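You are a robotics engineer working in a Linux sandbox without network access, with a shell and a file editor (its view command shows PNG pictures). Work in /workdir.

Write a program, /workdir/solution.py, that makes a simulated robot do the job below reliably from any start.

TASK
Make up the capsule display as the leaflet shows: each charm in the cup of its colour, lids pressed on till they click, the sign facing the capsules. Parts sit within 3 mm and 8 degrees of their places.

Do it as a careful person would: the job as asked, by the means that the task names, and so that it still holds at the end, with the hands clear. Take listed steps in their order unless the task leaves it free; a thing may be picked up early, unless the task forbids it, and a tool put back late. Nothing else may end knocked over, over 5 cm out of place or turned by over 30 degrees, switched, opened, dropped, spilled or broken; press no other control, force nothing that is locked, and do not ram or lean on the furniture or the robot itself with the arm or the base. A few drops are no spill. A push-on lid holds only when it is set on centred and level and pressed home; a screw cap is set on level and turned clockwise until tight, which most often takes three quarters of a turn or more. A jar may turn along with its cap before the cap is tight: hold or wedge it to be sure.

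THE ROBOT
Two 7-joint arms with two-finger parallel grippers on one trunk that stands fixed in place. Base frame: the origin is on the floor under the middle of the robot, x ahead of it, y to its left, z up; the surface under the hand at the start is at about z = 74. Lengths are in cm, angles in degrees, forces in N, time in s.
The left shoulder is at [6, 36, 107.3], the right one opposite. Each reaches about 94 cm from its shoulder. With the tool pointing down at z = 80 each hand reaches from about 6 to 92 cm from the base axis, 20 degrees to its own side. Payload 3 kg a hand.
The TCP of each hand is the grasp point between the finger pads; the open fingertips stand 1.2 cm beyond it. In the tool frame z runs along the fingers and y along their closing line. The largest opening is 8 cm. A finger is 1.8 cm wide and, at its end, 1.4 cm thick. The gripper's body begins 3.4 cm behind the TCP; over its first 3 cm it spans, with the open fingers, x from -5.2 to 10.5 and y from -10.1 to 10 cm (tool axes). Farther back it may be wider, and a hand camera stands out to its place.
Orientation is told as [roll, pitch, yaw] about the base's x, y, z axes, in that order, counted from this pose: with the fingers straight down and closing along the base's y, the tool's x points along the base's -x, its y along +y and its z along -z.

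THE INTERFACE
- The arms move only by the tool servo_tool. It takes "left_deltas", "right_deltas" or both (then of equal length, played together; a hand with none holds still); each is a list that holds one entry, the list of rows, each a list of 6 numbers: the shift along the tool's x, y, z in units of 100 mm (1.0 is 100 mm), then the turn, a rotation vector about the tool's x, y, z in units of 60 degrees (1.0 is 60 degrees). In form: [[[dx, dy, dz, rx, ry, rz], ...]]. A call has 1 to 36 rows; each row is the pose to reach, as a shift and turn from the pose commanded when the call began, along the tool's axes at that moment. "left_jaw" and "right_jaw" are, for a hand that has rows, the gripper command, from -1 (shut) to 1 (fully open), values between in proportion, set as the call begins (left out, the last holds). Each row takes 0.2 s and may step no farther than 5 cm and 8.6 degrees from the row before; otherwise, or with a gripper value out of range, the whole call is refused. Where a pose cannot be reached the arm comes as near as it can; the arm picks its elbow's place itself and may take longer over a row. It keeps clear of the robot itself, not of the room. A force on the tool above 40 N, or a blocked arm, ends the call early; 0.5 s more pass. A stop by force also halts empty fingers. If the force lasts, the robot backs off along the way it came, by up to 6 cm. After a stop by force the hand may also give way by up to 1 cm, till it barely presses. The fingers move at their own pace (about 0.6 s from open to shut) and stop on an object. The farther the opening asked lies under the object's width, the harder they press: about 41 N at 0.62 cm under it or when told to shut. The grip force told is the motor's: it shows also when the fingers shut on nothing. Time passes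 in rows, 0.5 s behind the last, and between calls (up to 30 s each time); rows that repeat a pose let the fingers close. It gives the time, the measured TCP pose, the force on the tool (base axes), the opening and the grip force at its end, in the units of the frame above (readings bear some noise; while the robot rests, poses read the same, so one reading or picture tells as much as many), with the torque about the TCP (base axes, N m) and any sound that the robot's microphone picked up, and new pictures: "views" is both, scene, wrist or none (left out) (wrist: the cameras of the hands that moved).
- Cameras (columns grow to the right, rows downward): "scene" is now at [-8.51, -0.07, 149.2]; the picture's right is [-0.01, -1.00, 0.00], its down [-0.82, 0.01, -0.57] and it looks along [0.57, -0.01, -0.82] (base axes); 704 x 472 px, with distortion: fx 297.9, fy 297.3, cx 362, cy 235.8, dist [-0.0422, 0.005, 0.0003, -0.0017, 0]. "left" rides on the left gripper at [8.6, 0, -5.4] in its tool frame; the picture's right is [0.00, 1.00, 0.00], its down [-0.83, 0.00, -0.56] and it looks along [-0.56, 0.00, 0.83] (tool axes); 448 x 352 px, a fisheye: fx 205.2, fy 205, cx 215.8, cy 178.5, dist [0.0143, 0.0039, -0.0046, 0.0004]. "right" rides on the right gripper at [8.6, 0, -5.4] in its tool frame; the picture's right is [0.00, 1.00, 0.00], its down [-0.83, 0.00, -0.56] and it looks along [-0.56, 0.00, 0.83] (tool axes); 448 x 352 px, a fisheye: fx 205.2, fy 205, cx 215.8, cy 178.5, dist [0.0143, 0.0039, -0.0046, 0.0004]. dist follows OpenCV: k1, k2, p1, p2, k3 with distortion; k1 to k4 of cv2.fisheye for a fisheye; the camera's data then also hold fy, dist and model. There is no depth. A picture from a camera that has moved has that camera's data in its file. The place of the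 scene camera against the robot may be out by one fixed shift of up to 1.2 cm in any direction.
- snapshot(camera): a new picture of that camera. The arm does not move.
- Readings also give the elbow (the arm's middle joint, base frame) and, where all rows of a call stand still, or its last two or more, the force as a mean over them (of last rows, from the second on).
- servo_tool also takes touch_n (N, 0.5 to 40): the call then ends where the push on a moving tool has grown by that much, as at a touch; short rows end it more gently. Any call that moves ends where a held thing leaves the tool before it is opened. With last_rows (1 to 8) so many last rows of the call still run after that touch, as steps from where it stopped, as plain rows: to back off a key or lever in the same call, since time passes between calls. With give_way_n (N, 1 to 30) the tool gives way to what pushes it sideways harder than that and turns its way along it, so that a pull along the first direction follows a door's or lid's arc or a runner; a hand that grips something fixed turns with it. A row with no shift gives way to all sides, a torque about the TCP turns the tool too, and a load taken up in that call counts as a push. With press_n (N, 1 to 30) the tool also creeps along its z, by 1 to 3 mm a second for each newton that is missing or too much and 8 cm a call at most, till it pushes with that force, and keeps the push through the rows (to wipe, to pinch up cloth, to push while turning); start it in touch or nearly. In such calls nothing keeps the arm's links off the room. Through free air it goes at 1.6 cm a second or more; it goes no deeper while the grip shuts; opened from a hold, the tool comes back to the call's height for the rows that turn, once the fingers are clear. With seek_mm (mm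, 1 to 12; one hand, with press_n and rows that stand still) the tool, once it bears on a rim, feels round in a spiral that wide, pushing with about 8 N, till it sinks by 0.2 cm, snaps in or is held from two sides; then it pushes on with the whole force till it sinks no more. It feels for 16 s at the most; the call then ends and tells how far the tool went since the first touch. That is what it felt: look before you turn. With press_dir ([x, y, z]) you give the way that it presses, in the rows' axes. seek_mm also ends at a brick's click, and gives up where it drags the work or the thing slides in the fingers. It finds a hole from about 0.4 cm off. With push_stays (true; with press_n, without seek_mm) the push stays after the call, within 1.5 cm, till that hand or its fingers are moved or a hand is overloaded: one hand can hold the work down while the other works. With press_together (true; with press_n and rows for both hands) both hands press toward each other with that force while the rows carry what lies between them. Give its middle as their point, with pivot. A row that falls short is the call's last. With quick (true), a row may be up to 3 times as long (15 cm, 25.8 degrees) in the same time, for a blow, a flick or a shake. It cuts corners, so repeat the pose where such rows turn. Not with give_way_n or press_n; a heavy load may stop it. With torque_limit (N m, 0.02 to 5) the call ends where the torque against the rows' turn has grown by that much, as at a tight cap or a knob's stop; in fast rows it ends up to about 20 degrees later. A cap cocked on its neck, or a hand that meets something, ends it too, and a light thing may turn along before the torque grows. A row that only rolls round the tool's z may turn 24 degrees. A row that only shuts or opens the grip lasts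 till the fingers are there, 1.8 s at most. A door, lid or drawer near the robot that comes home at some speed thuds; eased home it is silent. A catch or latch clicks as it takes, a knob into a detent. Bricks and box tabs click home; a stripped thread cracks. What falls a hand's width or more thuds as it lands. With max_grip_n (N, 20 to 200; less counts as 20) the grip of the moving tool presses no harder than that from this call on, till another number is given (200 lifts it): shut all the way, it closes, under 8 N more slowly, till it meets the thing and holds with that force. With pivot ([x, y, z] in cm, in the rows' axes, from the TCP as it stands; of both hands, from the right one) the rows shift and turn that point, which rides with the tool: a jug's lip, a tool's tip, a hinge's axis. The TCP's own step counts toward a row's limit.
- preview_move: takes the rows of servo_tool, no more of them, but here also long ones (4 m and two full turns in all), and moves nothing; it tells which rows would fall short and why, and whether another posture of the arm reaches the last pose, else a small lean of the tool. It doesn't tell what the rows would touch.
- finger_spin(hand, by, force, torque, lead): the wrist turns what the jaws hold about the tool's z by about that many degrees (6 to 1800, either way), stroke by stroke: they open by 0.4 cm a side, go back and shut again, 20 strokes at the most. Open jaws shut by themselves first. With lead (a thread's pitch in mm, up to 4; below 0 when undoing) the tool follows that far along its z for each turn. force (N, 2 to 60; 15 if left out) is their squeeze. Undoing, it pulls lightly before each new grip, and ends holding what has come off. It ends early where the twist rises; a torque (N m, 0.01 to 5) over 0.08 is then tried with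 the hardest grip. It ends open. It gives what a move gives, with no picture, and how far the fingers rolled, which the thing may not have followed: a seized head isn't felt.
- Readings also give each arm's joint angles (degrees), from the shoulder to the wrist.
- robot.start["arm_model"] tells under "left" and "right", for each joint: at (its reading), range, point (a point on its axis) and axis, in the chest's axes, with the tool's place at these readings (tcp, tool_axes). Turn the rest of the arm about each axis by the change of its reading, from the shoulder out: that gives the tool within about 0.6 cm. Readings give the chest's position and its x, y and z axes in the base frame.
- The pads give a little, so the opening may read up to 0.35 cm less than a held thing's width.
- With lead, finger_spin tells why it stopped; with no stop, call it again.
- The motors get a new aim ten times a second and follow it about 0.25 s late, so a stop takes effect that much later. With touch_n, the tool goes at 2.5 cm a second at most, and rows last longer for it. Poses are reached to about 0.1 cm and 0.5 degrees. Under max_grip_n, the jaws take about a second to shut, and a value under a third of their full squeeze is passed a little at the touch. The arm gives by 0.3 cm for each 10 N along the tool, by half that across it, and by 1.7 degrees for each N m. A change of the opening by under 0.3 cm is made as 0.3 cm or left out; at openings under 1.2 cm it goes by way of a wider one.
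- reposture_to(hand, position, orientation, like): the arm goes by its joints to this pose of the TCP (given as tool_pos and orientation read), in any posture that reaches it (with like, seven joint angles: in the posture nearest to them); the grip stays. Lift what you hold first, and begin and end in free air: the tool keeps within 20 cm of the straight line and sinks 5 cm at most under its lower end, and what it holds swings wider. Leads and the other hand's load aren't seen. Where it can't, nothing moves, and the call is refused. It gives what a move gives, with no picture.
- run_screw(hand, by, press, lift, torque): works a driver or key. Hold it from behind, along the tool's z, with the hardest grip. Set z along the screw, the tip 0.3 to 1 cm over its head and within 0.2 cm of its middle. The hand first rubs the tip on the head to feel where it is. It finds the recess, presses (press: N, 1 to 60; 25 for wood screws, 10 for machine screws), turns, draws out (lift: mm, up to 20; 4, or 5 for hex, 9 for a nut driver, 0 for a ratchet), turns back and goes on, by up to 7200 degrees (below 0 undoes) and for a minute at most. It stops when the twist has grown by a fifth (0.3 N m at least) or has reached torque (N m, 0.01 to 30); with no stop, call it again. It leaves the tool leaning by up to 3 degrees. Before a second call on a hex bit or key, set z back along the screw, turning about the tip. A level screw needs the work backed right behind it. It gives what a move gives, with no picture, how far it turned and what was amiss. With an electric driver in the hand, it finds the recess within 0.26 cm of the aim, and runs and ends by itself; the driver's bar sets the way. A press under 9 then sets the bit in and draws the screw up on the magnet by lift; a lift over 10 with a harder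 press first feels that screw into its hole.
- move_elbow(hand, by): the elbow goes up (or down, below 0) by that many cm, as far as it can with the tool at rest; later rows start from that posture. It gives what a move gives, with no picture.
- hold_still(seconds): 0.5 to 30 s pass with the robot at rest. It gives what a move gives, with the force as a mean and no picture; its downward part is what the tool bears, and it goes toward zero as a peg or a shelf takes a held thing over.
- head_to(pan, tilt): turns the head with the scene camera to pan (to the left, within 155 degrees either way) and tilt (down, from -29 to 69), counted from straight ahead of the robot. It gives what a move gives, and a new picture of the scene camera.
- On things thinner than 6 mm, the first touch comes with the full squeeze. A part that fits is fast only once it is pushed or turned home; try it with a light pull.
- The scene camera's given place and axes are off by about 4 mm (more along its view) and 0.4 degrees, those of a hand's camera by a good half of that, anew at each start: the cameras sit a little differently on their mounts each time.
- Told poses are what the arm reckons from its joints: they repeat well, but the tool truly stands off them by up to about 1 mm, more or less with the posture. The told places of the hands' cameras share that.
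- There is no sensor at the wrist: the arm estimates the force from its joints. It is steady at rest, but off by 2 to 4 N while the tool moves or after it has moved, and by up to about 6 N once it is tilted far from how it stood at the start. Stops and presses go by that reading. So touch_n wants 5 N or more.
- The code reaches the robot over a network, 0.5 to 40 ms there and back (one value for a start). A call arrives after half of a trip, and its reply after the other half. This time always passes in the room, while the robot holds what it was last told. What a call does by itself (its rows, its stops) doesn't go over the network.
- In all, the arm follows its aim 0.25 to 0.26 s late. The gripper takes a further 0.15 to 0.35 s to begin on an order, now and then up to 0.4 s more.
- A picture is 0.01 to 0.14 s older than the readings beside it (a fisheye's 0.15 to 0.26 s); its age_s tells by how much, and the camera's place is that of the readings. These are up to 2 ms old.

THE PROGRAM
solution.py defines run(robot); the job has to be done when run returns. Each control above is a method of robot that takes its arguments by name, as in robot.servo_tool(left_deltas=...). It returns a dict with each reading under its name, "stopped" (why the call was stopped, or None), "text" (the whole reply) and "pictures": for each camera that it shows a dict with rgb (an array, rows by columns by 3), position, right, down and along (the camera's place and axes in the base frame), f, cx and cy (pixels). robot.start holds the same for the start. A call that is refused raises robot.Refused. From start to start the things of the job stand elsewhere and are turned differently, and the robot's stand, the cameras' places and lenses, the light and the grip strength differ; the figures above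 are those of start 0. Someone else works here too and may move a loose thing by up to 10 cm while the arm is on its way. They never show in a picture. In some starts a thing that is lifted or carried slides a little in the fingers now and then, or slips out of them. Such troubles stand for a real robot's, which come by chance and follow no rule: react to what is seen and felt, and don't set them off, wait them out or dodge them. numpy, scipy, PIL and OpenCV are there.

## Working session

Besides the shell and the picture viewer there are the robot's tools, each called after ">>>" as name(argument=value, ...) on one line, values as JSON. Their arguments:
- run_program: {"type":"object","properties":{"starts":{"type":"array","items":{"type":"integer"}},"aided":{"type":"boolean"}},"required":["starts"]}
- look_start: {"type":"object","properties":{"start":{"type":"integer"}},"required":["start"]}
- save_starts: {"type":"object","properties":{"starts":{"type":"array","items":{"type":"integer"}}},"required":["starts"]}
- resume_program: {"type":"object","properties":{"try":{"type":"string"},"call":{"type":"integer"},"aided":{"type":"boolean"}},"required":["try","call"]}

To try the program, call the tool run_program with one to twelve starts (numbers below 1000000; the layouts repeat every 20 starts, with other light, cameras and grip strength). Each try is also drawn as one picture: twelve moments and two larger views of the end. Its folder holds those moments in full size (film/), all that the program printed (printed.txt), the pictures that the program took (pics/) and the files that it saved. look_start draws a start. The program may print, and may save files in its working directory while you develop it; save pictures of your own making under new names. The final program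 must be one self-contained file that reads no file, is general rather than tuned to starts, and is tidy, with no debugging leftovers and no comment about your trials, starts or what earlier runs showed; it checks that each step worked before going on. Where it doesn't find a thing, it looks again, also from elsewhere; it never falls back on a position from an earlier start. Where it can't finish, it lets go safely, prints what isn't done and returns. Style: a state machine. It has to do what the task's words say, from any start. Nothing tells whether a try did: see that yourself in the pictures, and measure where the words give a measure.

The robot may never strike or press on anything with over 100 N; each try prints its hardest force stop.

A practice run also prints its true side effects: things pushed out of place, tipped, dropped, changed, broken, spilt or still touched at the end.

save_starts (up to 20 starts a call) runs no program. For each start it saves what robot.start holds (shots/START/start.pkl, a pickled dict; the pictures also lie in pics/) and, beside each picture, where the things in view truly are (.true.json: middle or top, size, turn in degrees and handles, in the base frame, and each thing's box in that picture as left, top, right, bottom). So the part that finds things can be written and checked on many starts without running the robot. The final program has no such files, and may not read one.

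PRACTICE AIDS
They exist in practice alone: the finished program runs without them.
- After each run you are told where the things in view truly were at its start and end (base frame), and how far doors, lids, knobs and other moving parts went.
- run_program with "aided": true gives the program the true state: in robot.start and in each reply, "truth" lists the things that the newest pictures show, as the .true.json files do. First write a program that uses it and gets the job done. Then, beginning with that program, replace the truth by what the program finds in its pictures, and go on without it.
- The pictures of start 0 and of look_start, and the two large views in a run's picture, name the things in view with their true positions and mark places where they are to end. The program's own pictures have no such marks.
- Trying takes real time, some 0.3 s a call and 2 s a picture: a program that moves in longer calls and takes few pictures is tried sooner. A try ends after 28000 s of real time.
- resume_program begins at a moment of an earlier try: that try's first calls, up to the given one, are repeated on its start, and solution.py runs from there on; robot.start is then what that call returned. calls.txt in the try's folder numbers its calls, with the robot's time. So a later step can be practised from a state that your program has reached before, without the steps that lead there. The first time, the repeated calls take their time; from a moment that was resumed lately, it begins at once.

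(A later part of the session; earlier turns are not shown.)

>>> run_program(starts=[7304,9610,9451,2655,6097,202,208,214,207,216,203,205], aided=true)

```text
start 7304: the program ran to its end; ended at 998 s after 553 calls; force stops 0; side effects: none; picture: runs/033_start7304/film.png
truly, at the start (base frame, cm): capsule display block middle [49.5, 1.0, 75.2], turned -90.0 degrees; capsule cup middle [36.1, 25.4, 75.3], turned -170.0 degrees; heart charm middle [46.9, 18.5, 74.6], turned 83.0 degrees; capsule cup middle [32.1, 15.8, 75.3], turned -152.0 degrees; star charm middle [58.4, -12.7, 74.6], turned -135.0 degrees; capsule cup middle [35.1, 34.7, 75.3], turned -86.0 degrees; dice charm middle [51.9, -16.5, 74.8], turned -151.0 degrees; capsule cup middle [46.2, 28.8, 75.3], turned -138.0 degrees; bear charm middle [52.5, 21.2, 74.6], turned 14.0 degrees; capsule sign middle [54.6, -24.4, 78.8], turned -85.0 degrees; capsule lid middle [33.5, -6.0, 75.3], turned -14.0 degrees; capsule lid middle [34.8, -18.5, 75.3], turned -158.0 degrees; capsule lid middle [35.2, -28.6, 75.3], turned -113.0 degrees; capsule lid middle [55.4, -34.9, 75.3], turned -174.0 degrees; sign rest middle [54.6, -24.4, 75.1], turned -85.0 degrees; bead loop middle [89.9, 24.5, 104.1], turned -86.0 degrees
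truly, at the end (base frame, cm): capsule display block middle [49.5, 0.7, 75.2], turned -90.0 degrees; capsule cup middle [47.9, 11.0, 76.7], turned -170.0 degrees; capsule cup middle [47.7, 4.1, 76.7], turned -164.0 degrees; star charm middle [47.8, 4.2, 76.4], turned -106.0 degrees; capsule cup middle [47.8, -2.7, 76.7], turned -58.0 degrees; dice charm middle [47.8, -2.7, 76.6], turned -91.0 degrees; capsule cup middle [47.6, -9.4, 76.7], turned -139.0 degrees; bear charm middle [47.9, -9.5, 76.4], turned -92.0 degrees; capsule sign middle [53.4, 0.7, 79.6], turned -90.0 degrees; capsule lid middle [47.9, 10.9, 79.0], turned -15.0 degrees; capsule lid middle [47.7, 4.1, 79.0], turned -159.0 degrees; capsule lid middle [47.8, -2.8, 79.0], turned -114.0 degrees; capsule lid middle [47.6, -9.4, 79.0], turned -174.0 degrees; letter bead middle [39.9, 55.4, 75.6], turned -95.0 degrees; flower bead middle [39.9, 50.8, 75.4], turned -90.0 degrees; letter bead middle [45.5, 50.8, 75.6], turned -93.0 degrees
The display is made up.

start 9610: the program ran to its end; ended at 867 s after 441 calls; force stops 0; side effects: none; picture: runs/033_start9610/film.png
truly, at the start (base frame, cm): capsule display block middle [47.1, -1.8, 75.2], turned 92.0 degrees; capsule cup middle [35.7, 28.8, 75.3], turned 101.0 degrees; heart charm middle [57.9, 7.3, 74.6], turned 94.0 degrees; capsule cup middle [33.0, 16.6, 75.3], turned -15.0 degrees; star charm middle [34.2, -14.0, 74.6], turned -69.0 degrees; capsule cup middle [24.1, 11.6, 75.3], turned -47.0 degrees; dice charm middle [43.2, -31.9, 74.8], turned 169.0 degrees; capsule cup middle [53.8, 23.2, 75.3], turned -147.0 degrees; bear charm middle [42.4, 27.7, 74.6], turned -144.0 degrees; capsule sign middle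 [42.6, -23.9, 78.8], turned -82.0 degrees; capsule lid middle [25.4, -3.1, 75.3], turned -96.0 degrees; capsule lid middle [32.2, 5.1, 75.3], turned -78.0 degrees; capsule lid middle [32.6, -3.8, 75.3], turned 88.0 degrees; capsule lid middle [33.2, -36.6, 75.3], turned 69.0 degrees; bead cluster keyring middle [89.9, -50.0, 104.3], turned -96.0 degrees; bead loop middle [89.9, 19.5, 104.1], turned -86.0 degrees
truly, at the end (base frame, cm): capsule display block middle [47.2, -2.0, 75.2], turned 92.0 degrees; capsule cup middle [49.3, -12.2, 76.7], turned 74.0 degrees; heart charm middle [49.4, -12.2, 76.4], turned 91.0 degrees; capsule cup middle [49.1, -5.3, 76.7], turned -12.0 degrees; star charm middle [49.1, -5.4, 76.4], turned 93.0 degrees; capsule cup middle [49.0, 1.4, 76.7], turned -45.0 degrees; dice charm middle [49.0, 1.5, 76.6], turned 92.0 degrees; capsule cup middle [48.7, 8.2, 76.7], turned -146.0 degrees; bear charm middle [48.5, 8.2, 76.4], turned 93.0 degrees; capsule sign middle [43.4, -2.1, 79.6], turned 92.0 degrees; capsule lid middle [49.0, 1.5, 79.0], turned -95.0 degrees; capsule lid middle [49.1, -5.3, 78.9], turned -74.0 degrees; capsule lid middle [49.3, -12.2, 78.9], turned 51.0 degrees; capsule lid middle [48.7, 8.2, 79.0], turned 72.0 degrees; letter bead middle [39.9, 50.4, 75.6], turned -95.0 degrees; spare bead middle [45.5, 50.4, 75.6], turned -89.0 degrees
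The display is made up.

start 9451: the program ran to its end; ended at 855 s after 443 calls; force stops 0; side effects: none; picture: runs/033_start9451/film.png
truly, at the start (base frame, cm): capsule display block middle [54.4, 11.0, 75.2], turned 90.0 degrees; capsule cup middle [49.2, 33.3, 75.3], turned -85.0 degrees; heart charm middle [42.5, 6.2, 74.6], turned -43.0 degrees; capsule cup middle [35.5, 5.4, 75.3], turned -86.0 degrees; star charm middle [30.8, -9.5, 74.6], turned 114.0 degrees; capsule cup middle [31.7, 12.8, 75.3], turned 126.0 degrees; dice charm middle [42.0, -1.2, 74.8], turned -76.0 degrees; capsule cup middle [39.8, 23.9, 75.3], turned -113.0 degrees; bear charm middle [33.1, 41.0, 74.6], turned 82.0 degrees; capsule sign middle [48.4, -18.3, 78.8], turned -85.0 degrees; capsule lid middle [28.6, -23.5, 75.3], turned 121.0 degrees; capsule lid middle [66.2, -25.3, 75.3], turned -96.0 degrees; capsule lid middle [38.3, -12.2, 75.3], turned 158.0 degrees; capsule lid middle [37.1, -24.4, 75.3], turned 59.0 degrees; leaflet middle [74.8, 11.5, 87.3], turned -86.0 degrees; cracked bead middle [51.1, 46.6, 75.6], turned -95.0 degrees
truly, at the end (base frame, cm): capsule display block middle [54.5, 10.8, 75.2], turned 90.0 degrees; capsule cup middle [56.4, 0.6, 76.7], turned -84.0 degrees; capsule cup middle [56.3, 7.4, 76.7], turned -119.0 degrees; star charm middle [56.2, 7.4, 76.4], turned 90.0 degrees; capsule cup middle [56.3, 14.3, 76.7], turned 126.0 degrees; dice charm middle [56.3, 14.2, 76.6], turned 89.0 degrees; capsule cup middle [56.1, 21.1, 76.7], turned -112.0 degrees; bear charm middle [56.0, 21.1, 76.4], turned 90.0 degrees; capsule sign middle [50.7, 10.7, 79.6], turned 90.0 degrees; capsule lid middle [56.1,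 21.1, 79.0], turned 121.0 degrees; capsule lid middle [56.3, 14.3, 78.9], turned -96.0 degrees; capsule lid middle [56.4, 0.5, 79.0], turned 158.0 degrees; capsule lid middle [56.3, 7.4, 78.9], turned 78.0 degrees; screw-on key ring middle [39.9, 46.5, 77.0], turned -90.0 degrees; star bead middle [40.0, 51.2, 75.4], turned -90.0 degrees; flower bead middle [39.9, 55.8, 75.4], turned -90.0 degrees
The display is made up.

start 2655: the program ran to its end; ended at 1087 s after 609 calls; force stops 0; side effects: none; picture: runs/033_start2655/film.png
truly, at the start (base frame, cm): capsule display block middle [50.9, 11.6, 75.2], turned -93.0 degrees; capsule cup middle [47.0, 32.7, 75.3], turned -29.0 degrees; heart charm middle [27.9, -17.0, 74.6], turned 77.0 degrees; capsule cup middle [33.8, 30.7, 75.3], turned 89.0 degrees; star charm middle [61.0, -1.1, 74.6], turned 94.0 degrees; capsule cup middle [37.8, 17.3, 75.3], turned 29.0 degrees; dice charm middle [29.4, 10.4, 74.8], turned 101.0 degrees; capsule cup middle [31.8, 52.4, 75.3], turned -88.0 degrees; bear charm middle [38.0, -12.5, 74.6], turned -5.0 degrees; capsule sign middle [56.0, -13.8, 78.8], turned -84.0 degrees; capsule lid middle [59.8, -23.3, 75.3], turned -174.0 degrees; capsule lid middle [37.6, 4.8, 75.3], turned 17.0 degrees; capsule lid middle [37.3, -6.0, 75.3], turned 106.0 degrees; capsule lid middle [41.5, -19.0, 75.3], turned -120.0 degrees; sign rest middle [56.0, -13.8, 75.1], turned -84.0 degrees; leaflet middle [78.3, 6.7, 87.3], turned -75.0 degrees
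truly, at the end (base frame, cm): capsule display block middle [50.9, 11.4, 75.2], turned -94.0 degrees; capsule cup middle [49.7, 21.6, 76.7], turned -32.0 degrees; heart charm middle [49.7, 21.7, 76.4], turned -94.0 degrees; capsule cup middle [49.2, 14.9, 76.7], turned 87.0 degrees; star charm middle [49.3, 14.9, 76.4], turned -93.0 degrees; capsule cup middle [48.9, 8.1, 76.7], turned 35.0 degrees; dice charm middle [49.0, 8.1, 76.6], turned -94.0 degrees; capsule cup middle [48.4, 1.3, 76.7], turned -132.0 degrees; bear charm middle [48.7, 1.4, 76.4], turned -97.0 degrees; capsule sign middle [54.7, 11.1, 79.6], turned -94.0 degrees; capsule lid middle [48.4, 1.3, 79.0], turned 177.0 degrees; capsule lid middle [49.7, 21.6, 79.0], turned 23.0 degrees; capsule lid middle [49.2, 14.9, 79.0], turned 160.0 degrees; capsule lid middle [48.8, 8.1, 79.0], turned -107.0 degrees; screw-on key ring middle [39.9, 51.5, 77.0], turned -90.0 degrees; star bead middle [40.0, 56.2, 75.4], turned -90.0 degrees
Setback in carry (lid of the yellow capsule): stopped in row 15 (left hand): the held thing left the tool
The display is made up.

start 6097: the program ran to its end; ended at 747 s after 410 calls; force stops 0; side effects: none; picture: runs/033_start6097/film.png
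truly, at the start (base frame, cm): capsule display block middle [56.3, 4.0, 75.2], turned -94.0 degrees; capsule cup middle [33.8, 17.6, 75.3], turned 0.0 degrees; heart charm middle [44.6, 5.9, 74.6], turned -110.0 degrees; capsule cup middle [38.5, 33.6, 75.3], turned 150.0 degrees; star charm middle [45.7, 0.8, 74.6], turned -165.0 degrees; capsule cup middle [43.9, 14.0, 75.3], turned 109.0 degrees; dice charm middle [35.7, 4.0, 74.8], turned -170.0 degrees; capsule cup middle [53.5, 25.4, 75.3], turned -156.0 degrees; bear charm middle [43.7, -16.1, 74.6], turned 147.0 degrees; capsule sign middle [51.2, -17.6, 78.8], turned -85.0 degrees; capsule lid middle [41.7, -23.1, 75.3], turned -31.0 degrees; capsule lid middle [59.0, -29.4, 75.3], turned 171.0 degrees; capsule lid middle [34.1, -7.4, 75.3], turned -71.0 degrees; capsule lid middle [68.1, -26.1, 75.3], turned 27.0 degrees; sign rest middle [51.2, -17.6, 75.1], turned -85.0 degrees; cracked bead middle [56.1, 41.6, 75.6], turned -95.0 degrees
truly, at the end (base frame, cm): capsule display block middle [56.3, 4.0, 75.2], turned -94.0 degrees; capsule cup middle [55.2, 14.3, 76.7], turned -2.0 degrees; heart charm middle [55.3, 14.2, 76.4], turned -94.0 degrees; capsule cup middle [54.9, 7.4, 76.7], turned 156.0 degrees; star charm middle [54.9, 7.5, 76.4], turned -96.0 degrees; capsule cup middle [54.3, 0.7, 76.7], turned 113.0 degrees; dice charm middle [54.2, 0.7, 76.6], turned -96.0 degrees; capsule cup middle [53.7, -6.1, 76.7], turned -164.0 degrees; bear charm middle [53.8, -6.2, 76.4], turned -95.0 degrees; capsule sign middle [60.1, 3.8, 79.6], turned -94.0 degrees; capsule lid middle [54.9, 7.5, 79.0], turned -25.0 degrees; capsule lid middle [53.7, -6.1, 79.0], turned -143.0 degrees; capsule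 lid middle [55.2, 14.3, 79.0], turned -65.0 degrees; capsule lid middle [54.3, 0.7, 79.0], turned 27.0 degrees; letter bead middle [44.9, 55.4, 75.6], turned -95.0 degrees; flower bead middle [44.9, 50.8, 75.4], turned -90.0 degrees
The display is made up.

start 202: the program ran to its end; ended at 875 s after 446 calls; force stops 0; side effects: none; picture: runs/033_start202/film.png
truly, at the start (base frame, cm): capsule display block middle [55.2, 9.9, 75.2], turned 92.0 degrees; capsule cup middle [32.6, 42.1, 75.3], turned 158.0 degrees; heart charm middle [38.4, 19.8, 74.6], turned 26.0 degrees; capsule cup middle [39.8, 12.9, 75.3], turned 67.0 degrees; star charm middle [55.9, 29.3, 74.6], turned -173.0 degrees; capsule cup middle [31.3, 19.6, 75.3], turned 106.0 degrees; dice charm middle [38.2, 5.2, 74.8], turned 172.0 degrees; capsule cup middle [42.0, 34.7, 75.3], turned -91.0 degrees; bear charm middle [36.8, 28.7, 74.6], turned 13.0 degrees; capsule sign middle [57.8, -11.5, 78.8], turned -60.0 degrees; capsule lid middle [41.6, -17.9, 75.3], turned -59.0 degrees; capsule lid middle [37.2, -26.4, 75.3], turned 108.0 degrees; capsule lid middle [40.2, -0.7, 75.3], turned -60.0 degrees; capsule lid middle [34.2, -10.1, 75.3], turned 177.0 degrees; sign rest middle [57.8, -11.5, 75.1], turned -60.0 degrees; leaflet middle [77.5, -3.5, 87.3], turned -82.0 degrees
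truly, at the end (base frame, cm): capsule display block middle [55.3, 9.6, 75.2], turned 92.0 degrees; capsule cup middle [57.5, -0.5, 76.7], turned 159.0 degrees; capsule cup middle [57.3, 6.3, 76.7], turned 69.0 degrees; star charm middle [57.2, 6.4, 76.4], turned 92.0 degrees; capsule cup middle [56.9, 13.1, 76.7], turned 99.0 degrees; dice charm middle [57.0, 13.0, 76.6], turned 93.0 degrees; capsule cup middle [56.6, 19.8, 76.7], turned -104.0 degrees; bear charm middle [56.6, 19.8, 76.4], turned 91.0 degrees; capsule sign middle [51.5, 9.5, 79.6], turned 92.0 degrees; capsule lid middle [56.9, 13.1, 79.0], turned -56.0 degrees; capsule lid middle [56.6, 19.8, 79.0], turned 109.0 degrees; capsule lid middle [57.5, -0.5, 78.9], turned -58.0 degrees; capsule lid middle [57.3, 6.3, 79.0], turned 179.0 degrees; screw-on key ring middle [44.9, 46.5, 77.0], turned -90.0 degrees; star bead middle [45.0, 51.2, 75.4], turned -90.0 degrees; flower bead middle [44.9, 55.8, 75.4], turned -90.0 degrees
Setback in carry (cup of the blue capsule): stopped in row 13 (right hand): the held thing left the tool
The display is made up.

start 208: the program ran to its end; ended at 804 s after 450 calls; force stops 0; side effects: none; picture: runs/033_start208/film.png
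truly, at the start (base frame, cm): capsule display block middle [50.3, 0.8, 75.2], turned -92.0 degrees; capsule cup middle [37.0, 20.0, 75.3], turned 158.0 degrees; heart charm middle [26.0, 10.3, 74.6], turned -34.0 degrees; capsule cup middle [27.9, 17.7, 75.3], turned -5.0 degrees; star charm middle [35.6, -5.8, 74.6], turned 118.0 degrees; capsule cup middle [27.0, -4.1, 75.3], turned 147.0 degrees; dice charm middle [40.9, -2.2, 74.8], turned 41.0 degrees; capsule cup middle [33.7, 6.8, 75.3], turned -134.0 degrees; bear charm middle [51.4, -16.7, 74.6], turned 42.0 degrees; capsule sign middle [56.9, -28.0, 78.8], turned -88.0 degrees; capsule lid middle [38.6, -12.3, 75.3], turned -16.0 degrees; capsule lid middle [35.1, -20.2, 75.3], turned 81.0 degrees; capsule lid middle [38.6, -28.3, 75.3], turned -104.0 degrees; capsule lid middle [60.7, -18.0, 75.3], turned -95.0 degrees; leaflet middle [74.8, 14.8, 87.3], turned -99.0 degrees; sign rest middle [56.9, -28.0, 75.1], turned -88.0 degrees
truly, at the end (base frame, cm): capsule display block middle [50.3, 0.8, 75.2], turned -92.0 degrees; capsule cup middle [48.9, 11.0, 76.7], turned 156.0 degrees; heart charm middle [48.7, 11.0, 76.4], turned -94.0 degrees; capsule cup middle [48.6, 4.2, 76.7], turned -7.0 degrees; star charm middle [48.7, 4.2, 76.4], turned -91.0 degrees; capsule cup middle [48.5, -2.4, 76.7], turned 140.0 degrees; dice charm middle [48.5, -2.4, 76.6], turned -92.0 degrees; capsule cup middle [48.2, -9.3, 76.7], turned -138.0 degrees; bear charm middle [48.3, -9.3, 76.4], turned -92.0 degrees; capsule sign middle [54.1, 0.8, 79.6], turned -92.0 degrees; capsule lid middle [48.9, 11.0, 79.0], turned -8.0 degrees; capsule lid middle [48.5, -2.4, 78.9], turned 78.0 degrees; capsule lid middle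 [48.3, -9.2, 79.0], turned -110.0 degrees; capsule lid middle [48.7, 4.2, 79.0], turned -67.0 degrees; letter bead middle [39.9, 55.4, 75.6], turned -95.0 degrees; flower bead middle [39.9, 50.8, 75.4], turned -90.0 degrees
The display is made up.

start 214: the program ran to its end; ended at 808 s after 465 calls; force stops 0; side effects: none; picture: runs/033_start214/film.png
truly, at the start (base frame, cm): capsule display block middle [57.0, 18.2, 75.2], turned -79.0 degrees; capsule cup middle [40.3, 37.9, 75.3], turned 74.0 degrees; heart charm middle [48.3, 40.0, 74.6], turned -175.0 degrees; capsule cup middle [42.2, 17.1, 75.3], turned 82.0 degrees; star charm middle [62.1, 48.6, 74.6], turned 101.0 degrees; capsule cup middle [42.7, 27.0, 75.3], turned 124.0 degrees; dice charm middle [33.4, -1.8, 74.8], turned -114.0 degrees; capsule cup middle [57.0, 37.7, 75.3], turned 168.0 degrees; bear charm middle [53.9, -1.3, 74.6], turned 158.0 degrees; capsule sign middle [61.5, -8.0, 78.8], turned -86.0 degrees; capsule lid middle [32.2, 25.4, 75.3], turned -40.0 degrees; capsule lid middle [40.9, -8.9, 75.3], turned 139.0 degrees; capsule lid middle [49.1, -18.0, 75.3], turned 1.0 degrees; capsule lid middle [38.5, 6.3, 75.3], turned -41.0 degrees; sign rest middle [61.5, -8.0, 75.1], turned -86.0 degrees; leaflet middle [78.7, 16.6, 87.3], turned -89.0 degrees
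truly, at the end (base frame, cm): capsule display block middle [56.9, 18.6, 75.2], turned -79.0 degrees; capsule cup middle [53.2, 28.2, 76.7], turned 75.0 degrees; heart charm middle [53.2, 28.1, 76.4], turned -80.0 degrees; capsule cup middle [54.6, 21.5, 76.7], turned 84.0 degrees; star charm middle [54.8, 21.5, 76.4], turned -78.0 degrees; capsule cup middle [55.9, 14.9, 76.7], turned 128.0 degrees; dice charm middle [56.0, 14.9, 76.6], turned -79.0 degrees; capsule cup middle [57.2, 8.2, 76.7], turned 170.0 degrees; bear charm middle [57.3, 8.3, 76.4], turned -81.0 degrees; capsule sign middle [60.7, 19.5, 79.6], turned -79.0 degrees; capsule lid middle [54.6, 21.5, 78.9], turned -36.0 degrees; capsule lid middle [55.9, 14.9, 78.9], turned 150.0 degrees; capsule lid middle [57.2, 8.2, 79.0], turned 1.0 degrees; capsule lid middle [53.2, 28.2, 79.0], turned -39.0 degrees; screw-on key ring middle [44.9, 56.5, 77.0], turned -90.0 degrees; star bead middle [45.1, 61.2, 75.4], turned -90.0 degrees
The display is made up.

start 207: the program ran to its end; ended at 774 s after 401 calls; force stops 0; side effects: none; picture: runs/033_start207/film.png
truly, at the start (base frame, cm): capsule display block middle [59.5, -9.0, 75.2], turned -90.0 degrees; capsule cup middle [50.1, 11.3, 75.3], turned 88.0 degrees; heart charm middle [42.5, -14.8, 74.6], turned -160.0 degrees; capsule cup middle [69.9, -10.0, 75.3], turned 127.0 degrees; star charm middle [36.5, -24.8, 74.6], turned -72.0 degrees; capsule cup middle [47.4, 20.7, 75.3], turned 180.0 degrees; dice charm middle [55.4, -27.0, 74.8], turned 38.0 degrees; capsule cup middle [56.2, 19.3, 75.3], turned -143.0 degrees; bear charm middle [41.4, 17.8, 74.6], turned -160.0 degrees; capsule sign middle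 [67.0, -38.3, 78.8], turned -103.0 degrees; capsule lid middle [43.8, -22.8, 75.3], turned 16.0 degrees; capsule lid middle [45.9, -0.2, 75.3], turned 77.0 degrees; capsule lid middle [58.1, -35.3, 75.3], turned -33.0 degrees; capsule lid middle [59.2, -43.0, 75.3], turned 0.0 degrees; sign rest middle [67.0, -38.3, 75.1], turned -103.0 degrees; screw-on key ring middle [49.9, 31.5, 77.0], turned -90.0 degrees
truly, at the end (base frame, cm): capsule display block middle [59.5, -9.2, 75.2], turned -90.0 degrees; capsule cup middle [57.8, 1.0, 76.7], turned 87.0 degrees; heart charm middle [57.8, 1.0, 76.4], turned -91.0 degrees; capsule cup middle [57.8, -5.8, 76.7], turned 87.0 degrees; star charm middle [58.0, -5.7, 76.4], turned -90.0 degrees; capsule cup middle [57.7, -12.5, 76.7], turned 180.0 degrees; capsule cup middle [57.8, -19.3, 76.7], turned -143.0 degrees; capsule sign middle [63.3, -9.1, 79.6], turned -90.0 degrees; capsule lid middle [57.8, -5.8, 78.9], turned 15.0 degrees; capsule lid middle [57.8, 1.0, 78.9], turned 76.0 degrees; capsule lid middle [57.7, -12.5, 78.9], turned -42.0 degrees; capsule lid middle [57.8, -19.3, 79.0], turned -1.0 degrees; letter bead middle [49.9, 45.4, 75.6], turned -95.0 degrees; flower bead middle [49.9, 40.8, 75.4], turned -90.0 degrees; bead bar middle [58.5, 58.5, 81.0], turned -90.0 degrees; spare bead middle [55.5, 45.4, 75.6], turned -89.0 degrees
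The display is made up.

start 216: the program ran to its end; ended at 843 s after 414 calls; force stops 0; side effects: none; picture: runs/033_start216/film.png
truly, at the start (base frame, cm): capsule display block middle [56.7, 12.4, 75.2], turned 89.0 degrees; capsule cup middle [31.7, 17.3, 75.3], turned 0.0 degrees; heart charm middle [40.9, 18.2, 74.6], turned 2.0 degrees; capsule cup middle [34.2, 25.6, 75.3], turned 96.0 degrees; star charm middle [52.7, -6.7, 74.6], turned 101.0 degrees; capsule cup middle [34.9, -8.6, 75.3], turned -172.0 degrees; dice charm middle [64.1, -14.9, 74.8], turned 145.0 degrees; capsule cup middle [33.8, 42.1, 75.3], turned -112.0 degrees; bear charm middle [42.7, 38.0, 74.6], turned -151.0 degrees; capsule sign middle [57.1, -17.2, 78.8], turned -73.0 degrees; capsule lid middle [40.1, 6.9, 75.3], turned 119.0 degrees; capsule lid middle [33.1, -25.1, 75.3], turned 54.0 degrees; capsule lid middle [41.9, -16.4, 75.3], turned -81.0 degrees; capsule lid middle [44.5, -4.0, 75.3], turned 73.0 degrees; sign rest middle [57.1, -17.2, 75.1], turned -73.0 degrees; cracked bead middle [56.1, 46.6, 75.6], turned -95.0 degrees
truly, at the end (base frame, cm): capsule display block middle [56.8, 11.9, 75.2], turned 90.0 degrees; capsule cup middle [58.6, 1.8, 76.7], turned 0.0 degrees; capsule cup middle [58.7, 8.5, 76.7], turned 97.0 degrees; star charm middle [58.5, 8.5, 76.4], turned 90.0 degrees; capsule cup middle [58.6, 15.3, 76.7], turned -171.0 degrees; dice charm middle [58.6, 15.3, 76.6], turned 90.0 degrees; capsule cup middle [58.5, 22.2, 76.7], turned -111.0 degrees; bear charm middle [58.5, 22.1, 76.4], turned 91.0 degrees; capsule sign middle [53.0, 11.9, 79.6], turned 90.0 degrees; capsule lid middle [58.7, 8.5,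 78.9], turned 119.0 degrees; capsule lid middle [58.5, 22.2, 79.0], turned 53.0 degrees; capsule lid middle [58.6, 15.3, 79.0], turned -79.0 degrees; capsule lid middle [58.6, 1.8, 79.0], turned 74.0 degrees; screw-on key ring middle [44.9, 46.5, 77.0], turned -90.0 degrees; star bead middle [45.0, 51.2, 75.4], turned -90.0 degrees; flower bead middle [44.9, 55.8, 75.4], turned -90.0 degrees
The display is made up.

start 203: the program ran to its end; ended at 793 s after 428 calls; force stops 0; side effects: none; picture: runs/033_start203/film.png
truly, at the start (base frame, cm): capsule display block middle [69.3, -6.4, 75.2], turned -77.0 degrees; capsule cup middle [48.4, 0.6, 75.3], turned 46.0 degrees; heart charm middle [43.3, 14.0, 74.6], turned 48.0 degrees; capsule cup middle [45.1, 31.4, 75.3], turned -172.0 degrees; star charm middle [50.2, 16.0, 74.6], turned -34.0 degrees; capsule cup middle [56.9, 18.2, 75.3], turned 106.0 degrees; dice charm middle [41.7, -36.6, 74.8], turned 162.0 degrees; capsule cup middle [61.1, 26.2, 75.3], turned 15.0 degrees; bear charm middle [50.1, -19.9, 74.6], turned -167.0 degrees; capsule sign middle [70.7, -30.3, 78.8], turned -74.0 degrees; capsule lid middle [50.0, -25.8, 75.3], turned 16.0 degrees; capsule lid middle [47.3, -35.8, 75.3], turned 163.0 degrees; capsule lid middle [55.4, -13.5, 75.3], turned -76.0 degrees; capsule lid middle [60.3, -31.3, 75.3], turned 41.0 degrees; sign rest middle [70.7, -30.3, 75.1], turned -74.0 degrees; screw-on key ring middle [54.9, 36.5, 77.0], turned -90.0 degrees
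truly, at the end (base frame, cm): capsule display block middle [69.4, -6.4, 75.2], turned -77.0 degrees; capsule cup middle [65.4, 3.1, 76.7], turned 48.0 degrees; heart charm middle [65.3, 3.1, 76.4], turned -78.0 degrees; capsule cup middle [66.9, -3.6, 76.7], turned 153.0 degrees; star charm middle [66.9, -3.5, 76.4], turned -78.0 degrees; capsule cup middle [68.5, -10.2, 76.7], turned 79.0 degrees; dice charm middle [68.4, -10.2, 76.6], turned -77.0 degrees; capsule cup middle [69.8, -16.8, 76.7], turned 7.0 degrees; bear charm middle [70.0, -16.7, 76.4], turned -77.0 degrees; capsule sign middle [73.1, -5.6, 79.6], turned -77.0 degrees; capsule lid middle [66.9, -3.5, 79.0], turned 9.0 degrees; capsule lid middle [69.9, -16.7, 79.0], turned 155.0 degrees; capsule lid middle [65.4, 3.1, 78.9], turned -83.0 degrees; capsule lid middle [68.5, -10.2, 79.0], turned 14.0 degrees; letter bead middle [54.9, 50.4, 75.6], turned -95.0 degrees; flower bead middle [54.9, 45.8, 75.4], turned -90.0 degrees
The display is made up.

start 205: the program ran to its end; ended at 811 s after 436 calls; force stops 0; side effects: none; picture: runs/033_start205/film.png
truly, at the start (base frame, cm): capsule display block middle [54.5, -4.2, 75.2], turned -89.0 degrees; capsule cup middle [62.7, 28.8, 75.3], turned -171.0 degrees; heart charm middle [43.1, -6.3, 74.6], turned 41.0 degrees; capsule cup middle [64.9, -11.1, 75.3], turned -161.0 degrees; star charm middle [43.8, -0.7, 74.6], turned -70.0 degrees; capsule cup middle [46.7, 17.6, 75.3], turned 36.0 degrees; dice charm middle [52.2, -30.8, 74.8], turned 89.0 degrees; capsule cup middle [41.0, 6.0, 75.3], turned 45.0 degrees; bear charm middle [36.7, 25.2, 74.6], turned 51.0 degrees; capsule sign middle [63.0,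 -32.5, 78.8], turned -62.0 degrees; capsule lid middle [33.9, -12.1, 75.3], turned 66.0 degrees; capsule lid middle [33.9, -33.1, 75.3], turned -35.0 degrees; capsule lid middle [58.0, -22.5, 75.3], turned 0.0 degrees; capsule lid middle [41.3, -20.6, 75.3], turned -92.0 degrees; sign rest middle [63.0, -32.5, 75.1], turned -62.0 degrees; leaflet middle [83.1, -9.4, 87.3], turned -82.0 degrees
truly, at the end (base frame, cm): capsule display block middle [54.5, -4.2, 75.2], turned -89.0 degrees; capsule cup middle [52.7, 6.0, 76.7], turned -165.0 degrees; heart charm middle [52.6, 6.0, 76.4], turned -90.0 degrees; capsule cup middle [52.7, -0.8, 76.7], turned 160.0 degrees; star charm middle [52.9, -0.9, 76.4], turned -89.0 degrees; capsule cup middle [52.8, -7.5, 76.7], turned 36.0 degrees; dice charm middle [52.8, -7.6, 76.6], turned -89.0 degrees; capsule cup middle [52.9, -14.4, 76.7], turned 36.0 degrees; bear charm middle [53.0, -14.4, 76.4], turned -90.0 degrees; capsule sign middle [58.3, -4.0, 79.6], turned -89.0 degrees; capsule lid middle [52.7, -0.8, 79.0], turned 67.0 degrees; capsule lid middle [52.9, -14.4, 79.0], turned -34.0 degrees; capsule lid middle [52.7, 6.0, 79.0], turned -1.0 degrees; capsule lid middle [52.8, -7.5, 78.9], turned -92.0 degrees; letter bead middle [44.9, 50.4, 75.6], turned -95.0 degrees; flower bead middle [44.9, 45.8, 75.4], turned -90.0 degrees
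The display is made up.
```

```bash
cd /workdir && ls && ls dev src && wc -l src/*.py && python dev/score.py '033*' | tail -70
```

```text
build.sh
dev
pics
runs
shots
solution.py
src
start0
survey.py
survey.txt
v
dev:
base.py
calls.py
cam.py
cov.pkl
cups.pkl
ds.py
e031.txt
e1.py
e2.py
e3.py
e4.py
e5.py
e_drag.py
e_drop.py
e_end.py
e_fault.py
e_flip.py
e_only.py
e_press.py
e_sign.py
e_slide.py
e_stuck.py
ed.py
ev.sh
final_tail.py
lint.py
main.py
meas.py
mk_cov.py
mont.py
mounts.pkl
pv.py
rec.py
rows.py
rp.py
score.py
show.py
sub.py
t_aim.py
t_blk.py
t_ch.py
t_ch2.py
t_cov.py
t_cov2.py
t_cramp.py
t_cup.py
t_cup2.py
t_drag.py
t_emp.py
t_emp2.py
t_end.py
t_err.py
t_face.py
t_false.py
t_fl.py
t_hand.py
t_hov.py
t_in.py
t_lid.py
t_lie.py
t_lu.py
t_mv.py
t_nud.py
t_off.py
t_pr.py
t_ring.py
t_seq.py
t_sg.py
t_sg2.py
t_sg3.py
t_sg4.py
t_sg5.py
t_slip.py
t_spot.py
t_stray.py
t_thru.py
t_tip.py
t_tmp.py
t_v.py
t_w.py

src:
a_head.py
b_geom.py
c_view.py
d1_plan.py
d2_fit.py
d3_shapes.py
e_room.py
f_arm.py
g_bench.py
h_grips.py
i_job.py
    68 src/a_head.py
    48 src/b_geom.py
    95 src/c_view.py
   216 src/d1_plan.py
   146 src/d2_fit.py
    63 src/d3_shapes.py
    82 src/e_room.py
   193 src/f_arm.py
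   252 src/g_bench.py
   167 src/h_grips.py
   679 src/i_job.py
  2009 total
033_start202 The display is made up. |heart 0.20 1° t0 z76.4 |star 0.17 0° t0 z76.4 |dice 0.06 1° t0 z76.6 |bear 0.11 -1° t0 z76.4 |sign 0.03 0° t0 z79.6 |lids 78.9/0 79.0/0 79.0/0 79.0/0
033_start203 The display is made up. |heart 0.04 -1° t0 z76.4 |star 0.10 -1° t0 z76.4 |dice 0.08 0° t0 z76.6 |bear 0.03 0° t0 z76.4 |sign 0.05 0° t0 z79.6 |lids 78.9/0 79.0/0 79.0/0 79.0/0
033_start205 The display is made up. |heart 0.17 -1° t0 z76.4 |star 0.16 0° t0 z76.4 |dice 0.05 0° t0 z76.6 |bear 0.08 -1° t0 z76.4 |sign 0.13 0° t0 z79.6 |lids 79.0/0 79.0/0 78.9/0 79.0/0
033_start207 The display is made up. |heart 0.19 -1° t0 z76.4 |star 0.21 0° t0 z76.4 |dice 0.00 -1° t0 z76.6 |bear 0.05 -1° t0 z76.4 |sign 0.10 0° t0 z79.6 |lids 78.9/0 78.9/0 78.9/0 79.0/0
033_start208 The display is made up. |heart 0.09 -2° t0 z76.4 |star 0.07 1° t0 z76.4 |dice 0.18 0° t0 z76.6 |bear 0.11 0° t0 z76.4 |sign 0.13 0° t0 z79.6 |lids 79.0/0 79.0/0 78.9/0 79.0/0
033_start214 The display is made up. |heart 0.18 -1° t0 z76.4 |star 0.23 1° t0 z76.4 |dice 0.22 0° t0 z76.6 |bear 0.18 -2° t0 z76.4 |sign 0.19 0° t0 z79.6 |lids 79.0/0 78.9/0 78.9/0 79.0/0
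033_start216 The display is made up. |heart 0.10 -1° t0 z76.4 |star 0.02 0° t0 z76.4 |dice 0.00 0° t0 z76.6 |bear 0.05 1° t0 z76.4 |sign 0.00 0° t0 z79.6 |lids 79.0/0 78.9/0 79.0/0 79.0/0
033_start2655 The display is made up. |heart 0.03 0° t0 z76.4 |star 0.16 1° t0 z76.4 |dice 0.14 0° t0 z76.6 |bear 0.26 -3° t0 z76.4 |sign 0.04 0° t0 z79.6 |lids 79.0/0 79.0/0 79.0/0 79.0/0
033_start6097 The display is made up. |heart 0.20 0° t0 z76.4 |star 0.04 -2° t0 z76.4 |dice 0.08 -2° t0 z76.6 |bear 0.15 -1° t0 z76.4 |sign 0.07 0° t0 z79.6 |lids 79.0/0 79.0/0 79.0/0 79.0/0
033_start7304 The display is made up. |heart 0.19 0° t0 z76.4 |star 0.10 -16° t0 z76.4 |dice 0.10 -1° t0 z76.6 |bear 0.15 -2° t0 z76.4 |sign 0.10 0° t1 z79.6 |lids 79.0/0 79.0/0 79.0/0 79.0/0
033_start9451 The display is made up. |heart 0.15 0° t0 z76.4 |star 0.02 0° t0 z76.4 |dice 0.00 -1° t0 z76.6 |bear 0.27 0° t0 z76.4 |sign 0.10 0° t0 z79.6 |lids 79.0/0 78.9/0 78.9/0 79.0/0
033_start9610 The display is made up. |heart 0.08 -1° t0 z76.4 |star 0.12 1° t0 z76.4 |dice 0.13 0° t0 z76.6 |bear 0.11 1° t0 z76.4 |sign 0.03 0° t0 z79.6 |lids 78.9/0 78.9/0 79.0/0 79.0/0
```

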